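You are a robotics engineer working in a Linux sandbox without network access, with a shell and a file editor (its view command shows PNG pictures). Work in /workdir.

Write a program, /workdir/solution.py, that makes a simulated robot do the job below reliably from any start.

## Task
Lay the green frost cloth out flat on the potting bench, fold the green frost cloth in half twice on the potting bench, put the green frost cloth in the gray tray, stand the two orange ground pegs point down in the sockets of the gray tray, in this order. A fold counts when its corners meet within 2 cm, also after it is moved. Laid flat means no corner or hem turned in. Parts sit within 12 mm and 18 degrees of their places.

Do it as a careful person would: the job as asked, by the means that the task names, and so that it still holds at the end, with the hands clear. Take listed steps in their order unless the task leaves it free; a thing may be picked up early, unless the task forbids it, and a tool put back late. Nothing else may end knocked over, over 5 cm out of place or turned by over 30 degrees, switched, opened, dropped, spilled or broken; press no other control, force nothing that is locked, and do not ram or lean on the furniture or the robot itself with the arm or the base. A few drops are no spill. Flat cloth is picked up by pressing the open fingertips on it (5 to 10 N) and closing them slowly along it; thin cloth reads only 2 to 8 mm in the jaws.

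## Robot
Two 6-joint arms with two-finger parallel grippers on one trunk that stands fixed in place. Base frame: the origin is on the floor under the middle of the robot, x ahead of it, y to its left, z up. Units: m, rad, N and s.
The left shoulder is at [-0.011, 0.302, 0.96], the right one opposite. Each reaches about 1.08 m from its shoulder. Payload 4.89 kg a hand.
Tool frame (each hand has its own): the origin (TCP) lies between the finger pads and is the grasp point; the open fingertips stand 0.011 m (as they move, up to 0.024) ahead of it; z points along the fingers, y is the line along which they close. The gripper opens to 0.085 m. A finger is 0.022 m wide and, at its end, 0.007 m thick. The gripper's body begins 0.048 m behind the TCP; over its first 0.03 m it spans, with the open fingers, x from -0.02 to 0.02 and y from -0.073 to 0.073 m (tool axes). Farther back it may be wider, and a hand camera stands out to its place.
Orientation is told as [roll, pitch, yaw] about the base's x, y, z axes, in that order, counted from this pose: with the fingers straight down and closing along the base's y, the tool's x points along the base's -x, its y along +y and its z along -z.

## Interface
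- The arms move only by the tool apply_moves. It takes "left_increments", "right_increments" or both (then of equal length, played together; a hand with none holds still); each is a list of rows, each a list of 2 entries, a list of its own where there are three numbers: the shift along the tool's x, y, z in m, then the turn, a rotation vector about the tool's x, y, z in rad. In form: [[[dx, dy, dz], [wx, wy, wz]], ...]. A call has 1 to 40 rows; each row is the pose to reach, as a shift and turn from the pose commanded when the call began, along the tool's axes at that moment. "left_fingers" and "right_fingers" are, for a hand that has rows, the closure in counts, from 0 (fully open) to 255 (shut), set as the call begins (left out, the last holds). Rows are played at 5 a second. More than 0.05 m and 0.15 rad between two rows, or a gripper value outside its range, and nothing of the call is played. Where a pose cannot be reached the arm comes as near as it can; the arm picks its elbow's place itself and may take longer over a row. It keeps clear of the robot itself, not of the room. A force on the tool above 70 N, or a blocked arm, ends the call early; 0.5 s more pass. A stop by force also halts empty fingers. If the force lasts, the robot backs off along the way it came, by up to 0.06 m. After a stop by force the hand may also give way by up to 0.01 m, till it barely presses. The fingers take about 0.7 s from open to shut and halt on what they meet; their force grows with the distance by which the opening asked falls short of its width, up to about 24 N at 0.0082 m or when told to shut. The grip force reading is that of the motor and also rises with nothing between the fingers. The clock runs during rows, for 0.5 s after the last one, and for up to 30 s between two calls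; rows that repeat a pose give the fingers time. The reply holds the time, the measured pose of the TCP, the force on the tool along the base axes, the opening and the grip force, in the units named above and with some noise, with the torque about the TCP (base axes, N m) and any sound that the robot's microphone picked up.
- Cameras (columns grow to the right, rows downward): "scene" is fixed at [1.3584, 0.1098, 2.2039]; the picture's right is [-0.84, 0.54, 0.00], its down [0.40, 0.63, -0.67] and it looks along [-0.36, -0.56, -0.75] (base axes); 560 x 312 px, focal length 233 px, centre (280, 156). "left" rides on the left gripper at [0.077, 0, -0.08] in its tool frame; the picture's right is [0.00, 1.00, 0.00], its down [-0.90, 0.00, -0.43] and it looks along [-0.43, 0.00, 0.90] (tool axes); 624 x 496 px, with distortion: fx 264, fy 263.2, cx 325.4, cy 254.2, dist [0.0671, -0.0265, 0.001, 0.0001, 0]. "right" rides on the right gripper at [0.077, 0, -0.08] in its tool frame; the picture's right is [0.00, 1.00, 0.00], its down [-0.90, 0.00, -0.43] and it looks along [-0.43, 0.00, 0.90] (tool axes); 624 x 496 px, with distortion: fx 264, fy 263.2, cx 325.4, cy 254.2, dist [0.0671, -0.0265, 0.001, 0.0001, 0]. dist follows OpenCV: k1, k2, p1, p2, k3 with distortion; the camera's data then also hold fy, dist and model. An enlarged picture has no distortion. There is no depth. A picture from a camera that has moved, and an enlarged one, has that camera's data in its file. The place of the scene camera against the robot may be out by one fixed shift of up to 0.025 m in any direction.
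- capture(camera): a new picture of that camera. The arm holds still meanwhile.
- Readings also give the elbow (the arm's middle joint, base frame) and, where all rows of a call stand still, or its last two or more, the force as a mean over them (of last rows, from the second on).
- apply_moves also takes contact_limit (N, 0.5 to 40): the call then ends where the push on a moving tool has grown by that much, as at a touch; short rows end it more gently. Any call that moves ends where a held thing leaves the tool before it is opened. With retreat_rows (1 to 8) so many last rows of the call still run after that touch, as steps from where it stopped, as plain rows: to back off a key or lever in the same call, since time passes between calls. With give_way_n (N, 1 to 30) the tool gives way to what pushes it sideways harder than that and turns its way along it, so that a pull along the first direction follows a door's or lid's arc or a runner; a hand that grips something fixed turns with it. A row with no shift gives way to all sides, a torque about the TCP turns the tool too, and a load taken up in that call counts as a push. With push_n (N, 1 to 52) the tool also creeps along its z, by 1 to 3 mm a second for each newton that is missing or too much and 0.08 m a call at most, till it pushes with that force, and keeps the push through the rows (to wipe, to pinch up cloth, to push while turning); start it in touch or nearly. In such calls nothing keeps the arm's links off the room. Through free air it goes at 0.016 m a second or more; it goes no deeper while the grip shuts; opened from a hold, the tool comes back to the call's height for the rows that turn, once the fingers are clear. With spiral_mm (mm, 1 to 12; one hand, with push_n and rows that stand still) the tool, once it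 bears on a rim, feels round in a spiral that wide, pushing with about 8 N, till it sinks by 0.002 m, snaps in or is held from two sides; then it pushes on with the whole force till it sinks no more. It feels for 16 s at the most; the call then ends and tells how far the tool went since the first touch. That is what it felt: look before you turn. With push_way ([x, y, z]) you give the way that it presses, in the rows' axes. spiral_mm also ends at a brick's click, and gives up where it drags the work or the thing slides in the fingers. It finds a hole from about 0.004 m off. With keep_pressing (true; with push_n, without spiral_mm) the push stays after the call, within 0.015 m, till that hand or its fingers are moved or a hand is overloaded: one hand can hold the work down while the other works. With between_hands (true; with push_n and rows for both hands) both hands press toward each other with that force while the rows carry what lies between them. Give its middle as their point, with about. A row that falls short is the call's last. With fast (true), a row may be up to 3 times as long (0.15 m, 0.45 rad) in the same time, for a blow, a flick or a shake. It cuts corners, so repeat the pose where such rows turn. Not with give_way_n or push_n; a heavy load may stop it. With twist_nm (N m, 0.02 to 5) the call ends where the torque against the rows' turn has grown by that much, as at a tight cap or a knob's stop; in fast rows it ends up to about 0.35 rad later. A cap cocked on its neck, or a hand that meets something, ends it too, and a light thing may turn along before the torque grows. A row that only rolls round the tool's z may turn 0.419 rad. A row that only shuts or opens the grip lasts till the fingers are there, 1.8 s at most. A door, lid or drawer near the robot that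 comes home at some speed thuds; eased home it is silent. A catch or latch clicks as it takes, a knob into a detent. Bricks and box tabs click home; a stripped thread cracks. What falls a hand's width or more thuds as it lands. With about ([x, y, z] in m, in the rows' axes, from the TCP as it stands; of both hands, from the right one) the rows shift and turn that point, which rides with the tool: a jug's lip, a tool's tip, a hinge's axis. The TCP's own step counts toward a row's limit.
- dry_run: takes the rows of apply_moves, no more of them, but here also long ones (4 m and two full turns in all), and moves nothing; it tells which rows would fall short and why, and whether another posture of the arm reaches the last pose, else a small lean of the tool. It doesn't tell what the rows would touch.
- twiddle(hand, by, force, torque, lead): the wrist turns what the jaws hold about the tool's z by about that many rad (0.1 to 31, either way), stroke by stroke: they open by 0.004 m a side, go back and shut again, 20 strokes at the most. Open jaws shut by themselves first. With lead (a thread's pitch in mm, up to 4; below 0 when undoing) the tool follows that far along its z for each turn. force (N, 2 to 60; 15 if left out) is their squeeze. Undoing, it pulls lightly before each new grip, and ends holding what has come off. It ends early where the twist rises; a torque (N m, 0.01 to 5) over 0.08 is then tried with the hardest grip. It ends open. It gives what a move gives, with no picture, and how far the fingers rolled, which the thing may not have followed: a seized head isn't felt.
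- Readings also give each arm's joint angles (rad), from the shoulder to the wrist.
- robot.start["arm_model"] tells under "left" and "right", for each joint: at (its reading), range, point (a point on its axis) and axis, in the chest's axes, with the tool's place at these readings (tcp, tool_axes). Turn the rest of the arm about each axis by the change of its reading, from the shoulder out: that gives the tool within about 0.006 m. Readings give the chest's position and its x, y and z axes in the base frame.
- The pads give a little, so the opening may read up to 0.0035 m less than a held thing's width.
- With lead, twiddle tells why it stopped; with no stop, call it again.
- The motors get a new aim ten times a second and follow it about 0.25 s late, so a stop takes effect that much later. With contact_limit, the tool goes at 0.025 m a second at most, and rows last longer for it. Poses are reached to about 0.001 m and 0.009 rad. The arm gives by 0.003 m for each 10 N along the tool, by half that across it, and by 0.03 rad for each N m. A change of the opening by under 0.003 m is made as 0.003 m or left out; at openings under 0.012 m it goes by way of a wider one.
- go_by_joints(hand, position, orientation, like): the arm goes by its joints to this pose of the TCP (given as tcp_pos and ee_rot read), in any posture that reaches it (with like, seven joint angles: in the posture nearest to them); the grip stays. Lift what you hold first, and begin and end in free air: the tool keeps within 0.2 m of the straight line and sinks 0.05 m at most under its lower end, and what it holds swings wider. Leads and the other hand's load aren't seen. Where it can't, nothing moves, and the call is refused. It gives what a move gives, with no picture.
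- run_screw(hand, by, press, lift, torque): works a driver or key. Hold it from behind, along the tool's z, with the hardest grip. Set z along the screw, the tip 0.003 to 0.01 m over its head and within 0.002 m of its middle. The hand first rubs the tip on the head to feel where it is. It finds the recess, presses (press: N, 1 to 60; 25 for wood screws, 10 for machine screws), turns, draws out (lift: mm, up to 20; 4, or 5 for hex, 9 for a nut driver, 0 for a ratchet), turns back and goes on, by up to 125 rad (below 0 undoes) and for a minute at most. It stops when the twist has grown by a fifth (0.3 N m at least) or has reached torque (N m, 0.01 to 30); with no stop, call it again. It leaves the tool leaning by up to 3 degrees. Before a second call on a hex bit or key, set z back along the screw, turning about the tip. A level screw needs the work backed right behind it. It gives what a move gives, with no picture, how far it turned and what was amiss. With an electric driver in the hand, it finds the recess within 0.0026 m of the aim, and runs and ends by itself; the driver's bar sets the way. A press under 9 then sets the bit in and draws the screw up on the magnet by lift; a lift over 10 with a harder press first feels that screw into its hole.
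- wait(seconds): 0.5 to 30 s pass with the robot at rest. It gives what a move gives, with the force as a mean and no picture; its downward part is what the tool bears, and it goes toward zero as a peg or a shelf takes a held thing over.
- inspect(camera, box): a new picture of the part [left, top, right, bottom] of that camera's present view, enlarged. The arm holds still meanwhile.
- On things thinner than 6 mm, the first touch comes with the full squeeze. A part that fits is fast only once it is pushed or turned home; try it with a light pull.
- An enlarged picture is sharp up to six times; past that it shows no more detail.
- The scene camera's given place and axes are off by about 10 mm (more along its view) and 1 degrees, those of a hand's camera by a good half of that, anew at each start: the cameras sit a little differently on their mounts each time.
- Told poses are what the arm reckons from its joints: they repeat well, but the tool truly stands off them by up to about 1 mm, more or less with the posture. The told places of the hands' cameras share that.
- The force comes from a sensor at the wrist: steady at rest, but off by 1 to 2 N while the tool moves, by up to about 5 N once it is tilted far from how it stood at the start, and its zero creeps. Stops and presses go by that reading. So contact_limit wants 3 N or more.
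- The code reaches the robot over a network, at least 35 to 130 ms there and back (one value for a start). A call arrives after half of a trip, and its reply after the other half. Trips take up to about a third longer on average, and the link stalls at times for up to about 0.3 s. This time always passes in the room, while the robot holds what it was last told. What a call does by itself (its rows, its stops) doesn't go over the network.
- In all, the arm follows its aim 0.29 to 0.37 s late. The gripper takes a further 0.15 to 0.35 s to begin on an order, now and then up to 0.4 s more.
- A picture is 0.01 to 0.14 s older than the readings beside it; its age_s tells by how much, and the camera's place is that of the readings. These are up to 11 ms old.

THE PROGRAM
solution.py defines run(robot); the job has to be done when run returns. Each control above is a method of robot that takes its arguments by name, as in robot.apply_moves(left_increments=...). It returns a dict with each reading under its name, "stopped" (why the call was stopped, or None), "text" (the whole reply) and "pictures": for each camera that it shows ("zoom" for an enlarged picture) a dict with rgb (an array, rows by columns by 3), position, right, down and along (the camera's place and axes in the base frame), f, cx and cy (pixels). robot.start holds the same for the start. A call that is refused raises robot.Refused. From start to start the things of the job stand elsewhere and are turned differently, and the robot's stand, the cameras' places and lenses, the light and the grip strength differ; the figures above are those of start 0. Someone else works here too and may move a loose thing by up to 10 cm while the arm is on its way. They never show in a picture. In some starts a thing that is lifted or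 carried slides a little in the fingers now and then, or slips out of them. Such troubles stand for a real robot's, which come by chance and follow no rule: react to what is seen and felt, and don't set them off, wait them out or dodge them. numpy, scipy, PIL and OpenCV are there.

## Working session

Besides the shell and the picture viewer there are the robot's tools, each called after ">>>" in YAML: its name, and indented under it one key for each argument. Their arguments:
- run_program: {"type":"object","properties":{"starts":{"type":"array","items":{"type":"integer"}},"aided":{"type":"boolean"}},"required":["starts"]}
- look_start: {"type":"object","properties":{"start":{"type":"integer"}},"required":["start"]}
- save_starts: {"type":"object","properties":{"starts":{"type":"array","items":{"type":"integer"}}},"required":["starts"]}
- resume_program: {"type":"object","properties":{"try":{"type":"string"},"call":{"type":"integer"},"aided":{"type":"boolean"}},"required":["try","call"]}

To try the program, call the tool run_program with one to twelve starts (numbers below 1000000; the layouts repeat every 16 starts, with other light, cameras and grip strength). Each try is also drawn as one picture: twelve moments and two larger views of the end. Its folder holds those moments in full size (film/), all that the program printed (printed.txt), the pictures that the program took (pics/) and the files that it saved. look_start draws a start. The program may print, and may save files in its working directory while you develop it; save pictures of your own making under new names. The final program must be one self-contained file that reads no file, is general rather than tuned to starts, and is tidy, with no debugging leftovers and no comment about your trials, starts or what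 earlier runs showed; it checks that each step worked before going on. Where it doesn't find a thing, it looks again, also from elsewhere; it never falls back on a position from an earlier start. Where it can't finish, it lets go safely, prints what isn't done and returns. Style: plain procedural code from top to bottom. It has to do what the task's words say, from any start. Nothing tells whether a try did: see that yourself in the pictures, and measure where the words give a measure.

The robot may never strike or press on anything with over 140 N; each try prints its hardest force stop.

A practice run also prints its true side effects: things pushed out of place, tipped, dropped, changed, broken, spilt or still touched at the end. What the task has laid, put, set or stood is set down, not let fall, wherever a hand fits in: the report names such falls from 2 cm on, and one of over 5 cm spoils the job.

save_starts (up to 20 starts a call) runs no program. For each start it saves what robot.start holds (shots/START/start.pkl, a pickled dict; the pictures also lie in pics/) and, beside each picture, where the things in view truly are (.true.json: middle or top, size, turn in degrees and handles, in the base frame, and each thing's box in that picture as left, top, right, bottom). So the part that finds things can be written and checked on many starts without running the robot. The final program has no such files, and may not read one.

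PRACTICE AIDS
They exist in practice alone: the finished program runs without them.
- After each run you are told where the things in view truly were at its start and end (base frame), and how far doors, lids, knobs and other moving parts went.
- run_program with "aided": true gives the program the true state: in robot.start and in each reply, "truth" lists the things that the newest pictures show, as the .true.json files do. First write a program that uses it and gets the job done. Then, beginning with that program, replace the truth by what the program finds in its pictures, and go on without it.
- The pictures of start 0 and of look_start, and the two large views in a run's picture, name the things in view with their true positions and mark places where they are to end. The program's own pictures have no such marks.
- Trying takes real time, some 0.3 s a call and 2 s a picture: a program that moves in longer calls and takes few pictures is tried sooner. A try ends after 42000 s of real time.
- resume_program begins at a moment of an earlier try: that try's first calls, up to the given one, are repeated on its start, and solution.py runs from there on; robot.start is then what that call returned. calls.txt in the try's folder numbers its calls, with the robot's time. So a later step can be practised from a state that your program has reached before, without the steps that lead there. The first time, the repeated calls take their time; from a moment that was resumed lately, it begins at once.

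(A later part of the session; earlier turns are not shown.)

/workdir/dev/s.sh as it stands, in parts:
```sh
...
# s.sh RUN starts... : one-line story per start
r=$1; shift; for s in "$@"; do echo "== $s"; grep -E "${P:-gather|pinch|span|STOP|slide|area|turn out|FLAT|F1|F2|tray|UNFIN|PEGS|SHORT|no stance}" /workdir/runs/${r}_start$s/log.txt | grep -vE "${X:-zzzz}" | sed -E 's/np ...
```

>>> run_program:
  starts: [0,1,2,3,5,7,8,9,10,11,14,15]
  aided: true

```text
start 0: the program ran to its end; ended at 461 s after 237 calls; force stops 0; side effects: none; picture: runs/071_start0/film.png
truly, at the start (base frame, m): green frost cloth middle [0.709, -0.462, 0.825], its own corners [[0.666, -0.348, 0.801], [0.603, -0.456, 0.816], [0.807, -0.57, 0.801], [0.782, -0.418, 0.804]], 20% lying open; potting bench top [1.11, 0.11, 0.8], turned -90.0 degrees; gray tray top [0.864, -0.05, 0.817], turned -90.0 degrees; orange ground peg middle [0.637, 0.018, 0.82], turned 180.0 degrees; orange ground peg middle [0.637, -0.118, 0.82], turned 0.0 degrees
truly, at the end (base frame, m): green frost cloth middle [0.81, -0.462, 0.802], its own corners [[0.62, -0.239, 0.804], [0.975, -0.244, 0.808], [1.007, -0.678, 0.801], [0.648, -0.673, 0.823]], 96% lying open; potting bench top [1.11, 0.11, 0.8], turned -90.0 degrees; gray tray top [0.865, -0.05, 0.817], turned -90.0 degrees; orange ground peg middle [0.637, 0.018, 0.82], turned 180.0 degrees; orange ground peg middle [0.637, -0.118, 0.82], turned 0.0 degrees
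truly, parts that move: small spray bottle trigger turns from 0 (shut) to 20 (open) degrees: -0 at the start, -0 to -0 on the way, -0 at the end

start 1: the program ran to its end; ended at 475 s after 250 calls; force stops 3, the hardest at 105 N; side effects: none; picture: runs/071_start1/film.png
truly, at the start (base frame, m): green frost cloth middle [0.34, -0.665, 0.82], its own corners [[0.395, -0.575, 0.801], [0.279, -0.554, 0.814], [0.28, -0.793, 0.806], [0.451, -0.769, 0.801]], 28% lying open; potting bench top [1.04, -0.459, 0.8], turned -135.0 degrees; gray tray top [0.752, -0.399, 0.817], turned -135.0 degrees; orange ground peg middle [0.64, -0.19, 0.82], turned 135.0 degrees; orange ground peg middle [0.544, -0.286, 0.82], turned -45.0 degrees
truly, at the end (base frame, m): green frost cloth middle [0.391, -0.586, 0.804], its own corners [[0.181, -0.646, 0.811], [0.436, -0.381, 0.801], [0.562, -0.489, 0.825], [0.33, -0.748, 0.809]], 43% lying open; gray tray top [0.752, -0.399, 0.817], turned -135.0 degrees; orange ground peg middle [0.64, -0.19, 0.82], turned 135.0 degrees; orange ground peg middle [0.545, -0.288, 0.82], turned -40.0 degrees
truly, parts that move: small spray bottle trigger turns from 0 (shut) to 20 (open) degrees: -0 at the start, -0 to -0 on the way, -0 at the end

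start 2: the program ran to its end; ended at 466 s after 262 calls; force stops 0; side effects: none; picture: runs/071_start2/film.png
truly, at the start (base frame, m): green frost cloth middle [0.59, -0.19, 0.827], its own corners [[0.567, -0.079, 0.801], [0.491, -0.189, 0.806], [0.673, -0.289, 0.801], [0.718, -0.173, 0.801]], 21% lying open; potting bench top [1.01, 0.41, 0.8], turned -90.0 degrees; gray tray top [0.764, 0.25, 0.817], turned -90.0 degrees; orange ground peg middle [0.537, 0.318, 0.82], turned 180.0 degrees; orange ground peg middle [0.537, 0.182, 0.82], turned 0.0 degrees; frost kit board middle [0.712, 0.25, 0.806], turned -90.0 degrees; gray tray middle [0.751, 0.25, 0.838], turned -90.0 degrees
truly, at the end (base frame, m): green frost cloth middle [0.754, 0.262, 0.841], its own corners [[0.68, 0.212, 0.818], [0.773, 0.251, 0.828], [0.861, 0.328, 0.818], [0.663, 0.137, 0.828]], 24% lying open; gray tray top [0.764, 0.25, 0.817], turned -90.0 degrees; orange ground peg middle [0.537, 0.318, 0.82], turned 180.0 degrees; orange ground peg middle [0.537, 0.182, 0.82], turned 0.0 degrees; gray tray middle [0.751, 0.25, 0.838], turned -90.0 degrees; frost kit board middle [0.712, 0.25, 0.806], turned -90.0 degrees; pouch top middle [1.069, 0.293, 0.927]; mycorrhizae pouch middle [1.009, 0.328, 0.854], turned -121.0 degrees; ball of twine middle [0.88, 0.49, 0.835], turned -83.0 degrees; small spray bottle trigger middle [0.83, -0.564, 0.98], turned to -0.0 degrees (shut 0.0, open 20.0); small spray bottle middle [0.82, -0.535, 0.912], turned 110.0 degrees; potting scoop middle [0.749, 0.57, 0.821], turned -102.0 degrees; worm castings sack middle [1.193, 0.179, 0.905], turned -125.0 degrees; sack top middle [1.254, 0.155, 1.132]
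truly, parts that move: small spray bottle trigger turns from 0 (shut) to 20 (open) degrees: -0 at the start, -0 to -0 on the way, -0 at the end

start 3: the program ran to its end; ended at 378 s after 223 calls; force stops 0; side effects: none; picture: runs/071_start3/film.png
truly, at the start (base frame, m): green frost cloth middle [0.739, -0.207, 0.825], its own corners [[0.725, -0.098, 0.801], [0.624, -0.178, 0.813], [0.799, -0.301, 0.801], [0.792, -0.153, 0.851]], 21% lying open; potting bench top [1.06, 0.36, 0.8], turned -90.0 degrees; gray tray top [0.814, 0.2, 0.817], turned -90.0 degrees; orange ground peg middle [0.587, 0.268, 0.82], turned 180.0 degrees; orange ground peg middle [0.587, 0.132, 0.82], turned 0.0 degrees; frost kit board middle [0.762, 0.2, 0.806], turned -90.0 degrees; gray tray middle [0.801, 0.2, 0.838], turned -90.0 degrees; small spray bottle middle [0.87, -0.585, 0.912], turned 110.0 degrees
truly, at the end (base frame, m): green frost cloth middle [0.809, 0.19, 0.831], its own corners [[0.783, 0.194, 0.818], [0.714, 0.09, 0.819], [0.694, 0.085, 0.818], [0.702, 0.083, 0.819]], 26% lying open; gray tray top [0.814, 0.2, 0.817], turned -90.0 degrees; orange ground peg middle [0.587, 0.268, 0.82], turned 180.0 degrees; orange ground peg middle [0.587, 0.132, 0.82], turned 0.0 degrees; gray tray middle [0.801, 0.2, 0.838], turned -90.0 degrees; frost kit board middle [0.762, 0.2, 0.806], turned -90.0 degrees; pouch top middle [1.119, 0.242, 0.927]; mycorrhizae pouch middle [1.059, 0.278, 0.854], turned -121.0 degrees; ball of twine middle [0.922, 0.435, 0.835], turned -99.0 degrees; small spray bottle trigger middle [0.88, -0.614, 0.98], turned to -0.0 degrees (shut 0.0, open 20.0); small spray bottle middle [0.87, -0.585, 0.912],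 turned 110.0 degrees; measuring spoon middle [1.11, 0.406, 0.804], turned -25.0 degrees; potting scoop middle [0.798, 0.531, 0.821], turned -96.0 degrees; worm castings sack middle [1.243, 0.129, 0.905], turned -125.0 degrees; measuring jug middle [1.075, 0.54, 0.872], turned 0.0 degrees
truly, parts that move: small spray bottle trigger turns from 0 (shut) to 20 (open) degrees: -0 at the start, -0 to -0 on the way, -0 at the end

start 5: the program ran to its end; ended at 454 s after 249 calls; force stops 0; side effects: frost cloth is still touched; picture: runs/071_start5/film.png
truly, at the start (base frame, m): green frost cloth middle [0.781, -0.205, 0.826], its own corners [[0.776, -0.092, 0.801], [0.669, -0.17, 0.813], [0.824, -0.338, 0.801], [0.79, -0.154, 0.869]], 18% lying open; potting bench top [1.16, 0.36, 0.8], turned -90.0 degrees; gray tray top [0.914, 0.2, 0.817], turned -90.0 degrees; orange ground peg middle [0.687, 0.268, 0.82], turned 180.0 degrees; orange ground peg middle [0.687, 0.132, 0.82], turned 0.0 degrees; frost kit board middle [0.862, 0.2, 0.806], turned -90.0 degrees
truly, at the end (base frame, m): green frost cloth middle [0.776, -0.211, 0.803], its own corners [[0.862, -0.431, 0.815], [0.855, -0.438, 0.806], [0.841, -0.021, 0.815], [0.845, -0.023, 0.813]], 49% lying open; gray tray top [0.914, 0.2, 0.817], turned -90.0 degrees; orange ground peg middle [0.687, 0.268, 0.82], turned 180.0 degrees; orange ground peg middle [0.687, 0.132, 0.82], turned 0.0 degrees; frost kit board middle [0.862, 0.2, 0.806], turned -90.0 degrees; gray tray middle [0.901, 0.2, 0.838], turned -90.0 degrees; mycorrhizae pouch middle [1.159, 0.278, 0.854], turned -121.0 degrees
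truly, parts that move: small spray bottle trigger turns from 0 (shut) to 20 (open) degrees: -0 at the start, -0 to -0 on the way, -0 at the end

start 7: the program ran to its end; ended at 495 s after 246 calls; force stops 0; side effects: none; picture: runs/071_start7/film.png
truly, at the start (base frame, m): green frost cloth middle [0.577, -0.203, 0.823], its own corners [[0.554, -0.091, 0.801], [0.471, -0.19, 0.806], [0.66, -0.313, 0.801], [0.695, -0.164, 0.801]], 23% lying open; gray tray top [0.714, 0.2, 0.817], turned -90.0 degrees; orange ground peg middle [0.487, 0.268, 0.82], turned 180.0 degrees; orange ground peg middle [0.487, 0.132, 0.82], turned 0.0 degrees; frost kit board middle [0.662, 0.2, 0.806], turned -90.0 degrees; gray tray middle [0.701, 0.2, 0.838], turned -90.0 degrees; small spray bottle middle [0.77, -0.585, 0.912], turned 110.0 degrees
truly, at the end (base frame, m): green frost cloth middle [0.663, -0.198, 0.802], its own corners [[0.495, -0.42, 0.801], [0.787, -0.421, 0.813], [0.798, 0.022, 0.801], [0.513, 0.027, 0.801]], 78% lying open; gray tray top [0.714, 0.2, 0.817], turned -90.0 degrees; orange ground peg middle [0.487, 0.268, 0.82], turned 180.0 degrees; orange ground peg middle [0.487, 0.132, 0.82], turned 0.0 degrees
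truly, parts that move: small spray bottle trigger turns from 0 (shut) to 20 (open) degrees: -0 at the start, -0 to -0 on the way, -0 at the end

start 8: the program ran to its end; ended at 352 s after 198 calls; force stops 0; side effects: none; picture: runs/071_start8/film.png
truly, at the start (base frame, m): green frost cloth middle [0.63, -0.073, 0.824], its own corners [[0.604, 0.037, 0.801], [0.529, -0.065, 0.811], [0.716, -0.177, 0.801], [0.753, -0.036, 0.801]], 22% lying open; potting bench top [0.96, 0.46, 0.8], turned -90.0 degrees; gray tray top [0.714, 0.3, 0.817], turned -90.0 degrees; orange ground peg middle [0.487, 0.368, 0.82], turned 180.0 degrees; orange ground peg middle [0.487, 0.232, 0.82], turned 0.0 degrees; frost kit board middle [0.662, 0.3, 0.806], turned -90.0 degrees; gray tray middle [0.701, 0.3, 0.838], turned -90.0 degrees
truly, at the end (base frame, m): green frost cloth middle [0.771, 0.299, 0.835], its own corners [[0.631, 0.179, 0.82], [0.615, 0.183, 0.823], [0.902, 0.248, 0.807], [0.887, 0.278, 0.801]], 31% lying open; gray tray top [0.714, 0.3, 0.817], turned -90.0 degrees; orange ground peg middle [0.487, 0.368, 0.82], turned 180.0 degrees; orange ground peg middle [0.487, 0.232, 0.82], turned 0.0 degrees; gray tray middle [0.701, 0.3, 0.838], turned -90.0 degrees; frost kit board middle [0.662, 0.3, 0.806], turned -90.0 degrees; mycorrhizae pouch middle [0.959, 0.378, 0.854], turned -121.0 degrees; ball of twine middle [0.821, 0.528, 0.835], turned -81.0 degrees; small spray bottle trigger middle [0.78, -0.514, 0.98], turned to -0.0 degrees (shut 0.0, open 20.0); small spray bottle middle [0.77, -0.485, 0.912], turned 110.0 degrees; worm castings sack middle [1.143, 0.229, 0.905], turned -125.0 degrees; potting scoop middle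 [0.702, 0.635, 0.821], turned -89.0 degrees; plant label middle [0.828, 0.635, 0.801], turned -90.0 degrees; sack top middle [1.204, 0.205, 1.132]
truly, parts that move: small spray bottle trigger turns from 0 (shut) to 20 (open) degrees: -0 at the start, -0 to -0 on the way, -0 at the end

start 9: the program ran to its end; ended at 480 s after 228 calls; force stops 1, the hardest at 102 N; side effects: none; picture: runs/071_start9/film.png
truly, at the start (base frame, m): green frost cloth middle [0.403, -0.529, 0.823], its own corners [[0.45, -0.435, 0.801], [0.331, -0.432, 0.813], [0.396, -0.646, 0.805], [0.426, -0.566, 0.842]], 21% lying open; gray tray top [0.823, -0.328, 0.817], turned -135.0 degrees; orange ground peg middle [0.711, -0.119, 0.82], turned 135.0 degrees; orange ground peg middle [0.615, -0.216, 0.82], turned -45.0 degrees; small spray bottle middle [0.308, -0.923, 0.912], turned 65.0 degrees
truly, at the end (base frame, m): green frost cloth middle [0.58, -0.489, 0.82], its own corners [[0.594, -0.482, 0.815], [0.678, -0.38, 0.801], [0.447, -0.576, 0.804], [0.432, -0.606, 0.821]], 23% lying open; gray tray top [0.823, -0.328, 0.817], turned -135.0 degrees; orange ground peg middle [0.711, -0.119, 0.82], turned 135.0 degrees; orange ground peg middle [0.615, -0.216, 0.82], turned -45.0 degrees
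truly, parts that move: small spray bottle trigger turns from 0 (shut) to 20 (open) degrees: -0 at the start, -0 to -0 on the way, -0 at the end

start 10: the program ran to its end; ended at 526 s after 295 calls; force stops 0; side effects: none; picture: runs/071_start10/film.png
truly, at the start (base frame, m): green frost cloth middle [0.573, -0.053, 0.821], its own corners [[0.549, 0.065, 0.801], [0.452, -0.025, 0.818], [0.618, -0.193, 0.809], [0.622, -0.045, 0.819]], 26% lying open; potting bench top [0.96, 0.51, 0.8], turned -90.0 degrees; gray tray top [0.714, 0.35, 0.817], turned -90.0 degrees; orange ground peg middle [0.487, 0.418, 0.82], turned 180.0 degrees; orange ground peg middle [0.487, 0.282, 0.82], turned 0.0 degrees; frost kit board middle [0.662, 0.35, 0.806], turned -90.0 degrees; gray tray middle [0.701, 0.35, 0.838], turned -90.0 degrees; small spray bottle trigger middle [0.78, -0.464, 0.98], turned to -0.0 degrees (shut 0.0, open 20.0); small spray bottle middle [0.77, -0.435, 0.912], turned 110.0 degrees
truly, at the end (base frame, m): green frost cloth middle [0.695, 0.344, 0.83], its own corners [[0.675, 0.268, 0.818], [0.61, 0.247, 0.818], [0.591, 0.236, 0.818], [0.6, 0.236, 0.83]], 25% lying open; gray tray top [0.715, 0.357, 0.817], turned -88.0 degrees; orange ground peg middle [0.487, 0.418, 0.82], turned 180.0 degrees; orange ground peg middle [0.487, 0.282, 0.82], turned 0.0 degrees; gray tray middle [0.702, 0.357, 0.838], turned -88.0 degrees; frost kit board middle [0.662, 0.35, 0.806], turned -90.0 degrees; mycorrhizae pouch middle [0.959, 0.428, 0.854], turned -121.0 degrees; ball of twine middle [0.822, 0.595, 0.835], turned -89.0 degrees; small spray bottle trigger middle [0.78, -0.464, 0.98], turned to -0.0 degrees (shut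 0.0, open 20.0); small spray bottle middle [0.77, -0.435, 0.912], turned 110.0 degrees; potting scoop middle [0.708, 0.683, 0.821], turned -89.0 degrees; worm castings sack middle [1.143, 0.279, 0.905], turned -125.0 degrees; sack top middle [1.204, 0.255, 1.132]
truly, parts that move: small spray bottle trigger turns from 0 (shut) to 20 (open) degrees: -0 at the start, -0 to -0 on the way, -0 at the end

start 11: the program ran to its end; ended at 458 s after 229 calls; force stops 1, the hardest at 78 N; side effects: none; picture: runs/071_start11/film.png
truly, at the start (base frame, m): green frost cloth middle [0.374, -0.087, 0.828], its own corners [[0.309, 0.017, 0.801], [0.263, -0.108, 0.814], [0.476, -0.192, 0.801], [0.367, -0.023, 0.859]], 17% lying open; potting bench top [0.76, 0.46, 0.8], turned -90.0 degrees; gray tray top [0.514, 0.3, 0.817], turned -90.0 degrees; orange ground peg middle [0.287, 0.368, 0.82], turned 180.0 degrees; orange ground peg middle [0.287, 0.232, 0.82], turned 0.0 degrees; pouch top middle [0.819, 0.343, 0.927]; gray tray middle [0.501, 0.3, 0.838], turned -90.0 degrees; small spray bottle middle [0.57, -0.485, 0.912], turned 110.0 degrees; mycorrhizae pouch middle [0.759, 0.378, 0.854], turned -121.0 degrees; frost kit board middle [0.462, 0.3, 0.806], turned -90.0 degrees; ball of twine middle [0.612, 0.514, 0.835], turned -90.0 degrees; potting scoop middle [0.5, 0.57, 0.821], turned -80.0 degrees
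truly, at the end (base frame, m): green frost cloth middle [0.494, -0.101, 0.801], its own corners [[0.309, -0.328, 0.801], [0.66, -0.31, 0.813], [0.68, 0.119, 0.801], [0.317, 0.121, 0.811]], 98% lying open; potting bench top [0.76, 0.46, 0.8], turned -90.0 degrees; gray tray top [0.514, 0.3, 0.817], turned -90.0 degrees; orange ground peg middle [0.287, 0.368, 0.82], turned 180.0 degrees; orange ground peg middle [0.287, 0.232, 0.82], turned 0.0 degrees
truly, parts that move: small spray bottle trigger turns from 0 (shut) to 20 (open) degrees: -0 at the start, -0 to -0 on the way, -0 at the end

start 14: the program ran to its end; ended at 372 s after 202 calls; force stops 0; side effects: none; picture: runs/071_start14/film.png
truly, at the start (base frame, m): green frost cloth middle [0.789, -0.185, 0.828], its own corners [[0.78, -0.066, 0.801], [0.687, -0.142, 0.816], [0.849, -0.288, 0.807], [0.803, -0.12, 0.839]], 16% lying open; potting bench top [1.11, 0.41, 0.8], turned -90.0 degrees; gray tray top [0.864, 0.25, 0.817], turned -90.0 degrees; orange ground peg middle [0.637, 0.318, 0.82], turned 180.0 degrees; orange ground peg middle [0.637, 0.182, 0.82], turned 0.0 degrees; frost kit board middle [0.812, 0.25, 0.806], turned -90.0 degrees; gray tray middle [0.851, 0.25, 0.838], turned -90.0 degrees
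truly, at the end (base frame, m): green frost cloth middle [0.88, 0.258, 0.835], its own corners [[0.934, 0.124, 0.818], [0.916, 0.354, 0.818], [0.711, 0.123, 0.853], [0.917, 0.345, 0.856]], 25% lying open; potting bench top [1.11, 0.41, 0.8], turned -90.0 degrees; gray tray top [0.843, 0.235, 0.817], turned -92.0 degrees; orange ground peg middle [0.637, 0.318, 0.82], turned 180.0 degrees; orange ground peg middle [0.637, 0.182, 0.82], turned 0.0 degrees; gray tray middle [0.829, 0.235, 0.838], turned -92.0 degrees; frost kit board middle [0.812, 0.25, 0.806], turned -90.0 degrees; pouch top middle [1.169, 0.293, 0.927]; mycorrhizae pouch middle [1.109, 0.328, 0.854], turned -121.0 degrees; ball of twine middle [0.982, 0.482, 0.835], turned -89.0 degrees; small spray bottle trigger middle [0.93, -0.564, 0.98], turned to -0.0 degrees (shut 0.0, open 20.0); potting scoop middle [0.847, 0.55, 0.821], turned -94.0 degrees; small spray bottle middle [0.92, -0.535, 0.912], turned 110.0 degrees; measuring spoon middle [1.16, 0.456, 0.804], turned -25.0 degrees; plant label middle [0.975, 0.569, 0.801], turned -89.0 degrees; worm castings sack middle [1.293, 0.179, 0.905], turned -125.0 degrees
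truly, parts that move: small spray bottle trigger turns from 0 (shut) to 20 (open) degrees: -0 at the start, -0 to -0 on the way, -0 at the end

start 15: the program ran to its end; ended at 335 s after 189 calls; force stops 0; side effects: frost cloth is still touched; picture: runs/071_start15/film.png
truly, at the start (base frame, m): green frost cloth middle [0.499, -0.212, 0.826], its own corners [[0.478, -0.095, 0.801], [0.395, -0.194, 0.815], [0.569, -0.316, 0.801], [0.605, -0.175, 0.801]], 21% lying open; gray tray top [0.664, 0.25, 0.817], turned -90.0 degrees; orange ground peg middle [0.437, 0.318, 0.82], turned 180.0 degrees; orange ground peg middle [0.437, 0.182, 0.82], turned 0.0 degrees; gray tray middle [0.651, 0.25, 0.838], turned -90.0 degrees; frost kit board middle [0.612, 0.25, 0.806], turned -90.0 degrees; small spray bottle trigger middle [0.73, -0.564, 0.98], turned to -0.0 degrees (shut 0.0, open 20.0); small spray bottle middle [0.72, -0.535, 0.912], turned 110.0 degrees
truly, at the end (base frame, m): green frost cloth middle [0.549, -0.141, 0.802], its own corners [[0.628, 0.076, 0.801], [0.631, 0.071, 0.823], [0.649, -0.357, 0.801], [0.606, -0.372, 0.801]], 55% lying open; gray tray top [0.664, 0.25, 0.817], turned -90.0 degrees; orange ground peg middle [0.437, 0.318, 0.82], turned 180.0 degrees; orange ground peg middle [0.437, 0.182, 0.82], turned 0.0 degrees; frost kit board middle [0.612, 0.25, 0.806], turned -90.0 degrees; gray tray middle [0.651, 0.25, 0.838], turned -90.0 degrees
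truly, parts that move: small spray bottle trigger turns from 0 (shut) to 20 (open) degrees: -0 at the start, -0 to -0 on the way, -0 at the end
```

```bash
cd /workdir; for s in 2 3 5 8 10 14 15; do echo "== $s"; grep -B2 -A60 "FLAT" runs/071_start$s/log.txt | grep -vE "^ +[0-9]+ (area|rel open|hung open|hang open|over open 0\.[2-5]|FLAT)" | sed -E 's/np.float64//g; s/ +/ /g; s/ d \[.*//; s/box [^ ]* //; s/pinch /p/' | cut -c1-125 | head -32; done
```

```text
== 2
 308 over open 0.98 [[-215,-623,1],[153,-626,12],[134,-189,11],[-202,-169,1]]
 316 pright 0.016 0.0019 k0 23
 325 pleft 0.016 0.0019 k3 25
 332 span 0.420 [(0.0019, 'k3 25'), (0.0019, 'k0 24')]
 338 low [-0.041 -0.1923] [-0.0435 -0.6376]
 338 look K [[-159,-620,125],[-46,-635,12],[-40,-192,1],[-163,-212,124]]
 341 tips [-0.061 -0.214 0.014] [-0.063 -0.615 0.014]
 351 F1 K [[-42,-636,10],[-43,-638,9],[-40,-192,1],[-52,-208,16]]
 351 F1 sides [187. 451. 189. 458.] gaps [0, 9, 6, 1] dent 8 area 0.497
 360 pright 0.021 0.0019 k3 2
 361 behind 0.71
 361 lifted K [[-43,-634,9],[-44,-636,8],[-28,-187,1],[-80,-228,71]]
 372 pright 0.021 0.0024 k3 10
 373 behind 0.0
 373 lifted K [[-41,-626,9],[-43,-628,8],[-68,-226,47],[-69,-223,61]]
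 390 pleft 0.016 0.0019 k2 143
 400 span 0.148 [(0.0019, 'k3 178'), (0.0024, 'k3 9')]
 411 low [-0.2947 -0.1726] [-0.268 -0.33 ]
 411 look K [[-192,-423,2],[-257,-193,1],[-60,-318,17],[-125,-372,137]]
 415 tips [-0.272 -0.184 0.015] [-0.251 -0.312 0.015]
 424 F2 K [[-192,-423,2],[-260,-193,1],[-149,-287,42],[-284,-331,15]] max3 240 max2 240
 424 F2 sides [216. 271. 217. 179.] gaps [6, 8, 30, 30] dent 50 area 0.294
 445 pleft 0.024 0.0036 k3 31
 446 behind 0.0
 446 lifted K [[-207,-410,35],[-261,-192,2],[-156,-284,45],[-258,-291,52]]
 454 hung K [[80,118,241],[131,70,184],[196,110,122],[138,81,381]] max3 267 max2 116
 466 tray K [[-84,-39,18],[10,-1,28],[98,76,18],[-101,-114,28]] max3 275 max2 275
== 3
 216 over open 0.97 [[165,-633,1],[-202,-656,1],[-226,-202,5],[139,-198,3]]
 224 pright 0.016 0.0019 k1 25
 234 pleft 0.016 0.0016 k2 17
 244 pleft 0.015 0.0016 k2 22
 249 span 0.421 [(0.0016, 'k2 22'), (0.0019, 'k1 24')]
 256 low [-0.0319 -0.2348] [-0.0123 -0.6801]
 256 look K [[-12,-679,1],[-145,-647,125],[-178,-235,127],[-31,-232,3]]
 259 tips [-0.051 -0.257 0.014] [-0.034 -0.66 0.013]
 268 F1 K [[-12,-679,1],[-27,-664,15],[-40,-243,14],[-31,-232,3]]
 268 F1 sides [187. 446. 185. 461.] gaps [1, 3, 7, 1] dent 7 area 0.497
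 277 pright 0.021 0.0026 k2 13
 278 behind 0.0
 278 lifted K [[-13,-679,1],[-27,-663,14],[-68,-273,58],[-69,-272,52]]
 291 pleft 0.016 0.0026 k3 149
 300 span 0.145 [(0.0026, 'k3 171'), (0.0026, 'k2 11')]
 312 low [-0.2366 -0.2164] [-0.2309 -0.3848]
 312 look K [[-233,-385,1],[-223,-383,14],[-126,-373,133],[-129,-367,130]]
 314 tips [-0.217 -0.237 0.015] [-0.211 -0.363 0.017]
 324 F2 K [[-233,-385,1],[-227,-386,13],[-246,-384,6],[-226,-381,12]] max3 21 max2 20
 324 F2 sides [230. 192. 247. 193.] gaps [12, 0, 10, 15] dent 13 area 0.264
 343 pleft 0.024 0.0032 k3 10
 345 behind 0.34
 345 lifted K [[-236,-392,1],[-194,-357,64],[-207,-342,56],[-201,-349,82]]
 356 pleft 0.024 0.0032 k3 17
 357 behind 0.15
 357 lifted K [[-244,-402,1],[-209,-370,57],[-220,-357,49],[-213,-366,60]]
 365 hung K [[37,56,32],[136,94,381],[128,106,369],[132,98,381]] max3 364 max2 106
 378 tray K [[-29,-6,17],[-99,-110,18],[-119,-115,17],[-111,-117,18]] max3 141 max2 141
== 5
 352 over open 1.0 [[-216,-650,1],[155,-638,8],[144,-192,1],[-212,-203,14]]
 361 pright 0.016 0.0016 k0 21
 371 pright 0.015 0.002 k0 7
 381 pleft 0.016 0.0012 k3 17
 391 pleft 0.015 0.0016 k3 12
 398 span 0.412 [(0.0016, 'k3 12'), (0.002, 'k0 6')]
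 404 low [-0.0607 -0.2073] [-0.052 -0.6547]
 404 look K [[-159,-641,143],[-55,-653,8],[-59,-207,1],[-168,-230,144]]
 408 tips [-0.08 -0.235 0.014] [-0.074 -0.627 0.013]
 418 F1 K [[-46,-648,14],[-55,-654,5],[-59,-207,1],[-57,-214,2]]
 418 F1 sides [185. 454. 187. 458.] gaps [1, 7, 8, 1] dent 10 area 0.503
 427 pright 0.021 0.0028 k3 24
 428 behind 0.0
 428 lifted K [[-47,-643,14],[-56,-649,5],[-97,-247,48],[-93,-250,48]]
 441 STOP stopped in row 3 (left hand): the held thing left the tool; the commanded pose is now the measured one
 441 pleft 0.016 0.0 k2 151
 452 STOP stopped in row 3 (left hand): the held thing left the tool; the commanded pose is now the measured one
 452 pleft 0.021 0.0 k2 145
== 8
 200 over open 1.0 [[151,-206,8],[-211,-222,15],[-208,-666,1],[162,-654,5]]
 209 pright 0.016 0.0015 k2 22
 220 pright 0.015 0.0015 k2 5
 230 pleft 0.016 0.0019 k1 12
 236 span 0.418 [(0.0019, 'k1 12'), (0.0015, 'k2 5')]
 243 low [-0.0644 -0.2203] [-0.051 -0.6639]
 243 look K [[-65,-220,7],[-169,-240,140],[-158,-657,145],[-52,-662,5]]
 246 tips [-0.084 -0.243 0.013] [-0.072 -0.642 0.013]
 255 F1 K [[-65,-220,7],[-107,-228,20],[-102,-666,23],[-50,-661,1]]
 255 F1 sides [173. 455. 176. 459.] gaps [0, 4, 11, 0] dent 11 area 0.461
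 264 pright 0.021 0.0025 k1 15
 266 behind 0.0
 266 lifted K [[-102,-258,56],[-127,-258,67],[-104,-655,20],[-53,-656,1]]
 278 pleft 0.016 0.0028 k1 128
 287 span 0.129 [(0.0028, 'k1 153'), (0.0025, 'k0 16')]
 298 low [-0.2734 -0.2403] [-0.2411 -0.3942]
 298 look K [[-129,-358,134],[-144,-365,150],[-238,-361,20],[-246,-386,1]]
 301 tips [-0.248 -0.258 0.016] [-0.226 -0.367 0.016]
 311 F2 K [[-255,-384,10],[-280,-376,6],[-241,-361,4],[-246,-387,1]] max3 42 max2 42
 311 F2 sides [233. 172. 244. 162.] gaps [10, 6, 3, 12] dent 22 area 0.243
 330 pleft 0.024 0.0037 k0 22
 332 behind 0.0
 332 lifted K [[-237,-352,57],[-235,-336,49],[-242,-364,14],[-246,-386,1]]
 340 hung K [[131,80,401],[128,103,370],[156,-34,11],[175,-21,1]] max3 415 max2 139
 352 tray K [[-82,-122,20],[-98,-118,23],[190,-55,7],[175,-25,1]] max3 295 max2 294
== 10
 342 over open 0.99 [[171,-622,15],[-194,-635,1],[-207,-183,1],[165,-180,1]]
 350 pright 0.016 0.002 k1 19
 360 pleft 0.016 0.0016 k2 23
 369 pleft 0.015 0.002 k2 13
 376 span 0.419 [(0.002, 'k2 13'), (0.002, 'k1 18')]
 382 low [-0.0559 -0.192 ] [-0.0304 -0.6335]
 382 look K [[-35,-633,10],[-156,-621,131],[-171,-204,135],[-54,-191,1]]
 385 tips [-0.076 -0.214 0.014] [-0.052 -0.613 0.014]
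 394 F1 K [[-33,-634,4],[-28,-628,13],[-50,-194,5],[-54,-190,1]]
 394 F1 sides [187. 448. 190. 460.] gaps [1, 5, 12, 1] dent 11 area 0.500
 407 pright 0.021 0.0029 k2 24
 408 behind 0.0
 408 lifted K [[-34,-634,3],[-28,-625,13],[-90,-234,49],[-94,-228,47]]
 420 pleft 0.016 0.0023 k3 139
 429 span 0.133 [(0.0023, 'k3 151'), (0.0029, 'k2 24')]
 441 low [-0.2537 -0.2293] [-0.231 -0.4068]
 441 look K [[-229,-404,1],[-231,-406,7],[-128,-361,122],[-131,-355,125]]
 444 tips [-0.23 -0.261 0.014] [-0.215 -0.372 0.015]
 452 F2 K [[-233,-409,1],[-234,-411,7],[-244,-411,19],[-225,-386,21]] max3 32 max2 31
 452 F2 sides [220. 191. 240. 185.] gaps [4, 1, 8, 11] dent 8 area 0.251
 475 pleft 0.024 0.004 k3 4
 476 behind 0.41
 476 lifted K [[-237,-414,6],[-199,-372,46],[-206,-367,59],[-197,-375,70]]
 492 pleft 0.024 0.0036 k3 15
 493 behind 0.35
 493 lifted K [[-250,-429,8],[-213,-389,47],[-223,-380,56],[-220,-385,87]]
 504 pleft 0.028 0.0032 k3 10
 506 behind 0.12
 506 lifted K [[-257,-438,5],[-227,-399,45],[-234,-394,57],[-229,-401,73]]
 514 hung K [[44,49,51],[127,115,368],[120,121,380],[125,115,396]] max3 360 max2 106
 526 tray K [[-38,-82,18],[-103,-103,18],[-122,-113,18],[-113,-113,30]] max3 90 max2 90
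== 14
 214 over open 1.0 [[176,-191,1],[-192,-198,14],[-191,-646,1],[176,-637,19]]
 223 pright 0.016 0.0015 k2 23
 233 pright 0.015 0.0019 k2 6
 242 pleft 0.016 0.0019 k1 15
 249 span 0.408 [(0.0019, 'k1 15'), (0.0019, 'k2 6')]
 256 low [-0.0456 -0.1982] [-0.0543 -0.6401]
 256 look K [[-47,-198,1],[-163,-219,136],[-165,-626,143],[-61,-639,19]]
 258 tips [-0.067 -0.224 0.013] [-0.074 -0.613 0.013]
 269 F1 K [[-47,-198,1],[-49,-204,7],[-45,-640,1],[-53,-647,2]]
 269 F1 sides [185. 452. 183. 459.] gaps [0, 9, 10, 0] dent 7 area 0.498
 282 pright 0.021 0.003 k1 18
 283 behind 0.0
 283 lifted K [[-86,-235,48],[-83,-238,55],[-44,-637,3],[-55,-646,4]]
 296 pleft 0.016 0.0022 k0 143
 304 span 0.132 [(0.0022, 'k1 163'), (0.0022, 'k1 17')]
 316 low [-0.2949 -0.1473] [-0.253 -0.4031]
 316 look K [[-49,-277,3],[-125,-364,126],[-254,-406,1],[-228,-199,9]]
 320 tips [-0.264 -0.216 0.015] [-0.244 -0.328 0.014]
 328 F2 K [[-120,-277,3],[-279,-352,13],[-254,-410,1],[-228,-200,1]] max3 211 max2 211
 328 F2 sides [272. 283. 224. 270.] gaps [0, 30, 1, 30] dent 21 area 0.375
 347 pleft 0.024 0.0015 k2 25
 349 behind 0.0
 349 lifted K [[-122,-279,3],[-266,-332,51],[-214,-365,47],[-228,-200,1]]
 357 hung K [[87,-122,49],[45,90,18],[168,145,365],[113,120,60]] max3 421 max2 278
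 372 tray K [[69,-128,18],[53,102,18],[-154,-127,53],[54,93,56]] max3 311 max2 309
== 15
 226 over open 0.98 [[157,-189,1],[-190,-178,14],[-214,-624,1],[154,-629,6]]
 235 pright 0.016 0.0 k2 38
 247 pright 0.021 0.0015 k2 21
 257 pright 0.015 0.0015 k2 11
 267 pleft 0.016 0.0022 k1 14
 273 span 0.407 [(0.0022, 'k1 14'), (0.0015, 'k2 11')]
 280 low [-0.0553 -0.1904] [-0.062 -0.6281]
 280 look K [[-56,-190,1],[-160,-214,138],[-167,-618,135],[-63,-629,6]]
 284 tips [-0.076 -0.215 0.014] [-0.08 -0.603 0.014]
 294 F1 K [[-56,-190,1],[-50,-195,18],[-41,-629,6],[-61,-631,1]]
 294 F1 sides [191. 452. 186. 461.] gaps [1, 14, 6, 0] dent 11 area 0.512
 304 pright 0.021 0.0022 k1 5
 305 behind 0.45
 305 lifted K [[-53,-188,1],[-87,-235,73],[-34,-625,2],[-61,-631,1]]
 317 pright 0.021 0.0019 k1 15
 318 behind 0.26
 318 lifted K [[-46,-183,1],[-77,-223,57],[-25,-616,1],[-61,-629,1]]
 330 pright 0.026 0.0019 k1 12
 332 behind 0.27
 332 lifted K [[-37,-174,1],[-72,-218,59],[-20,-608,1],[-63,-623,1]]
```

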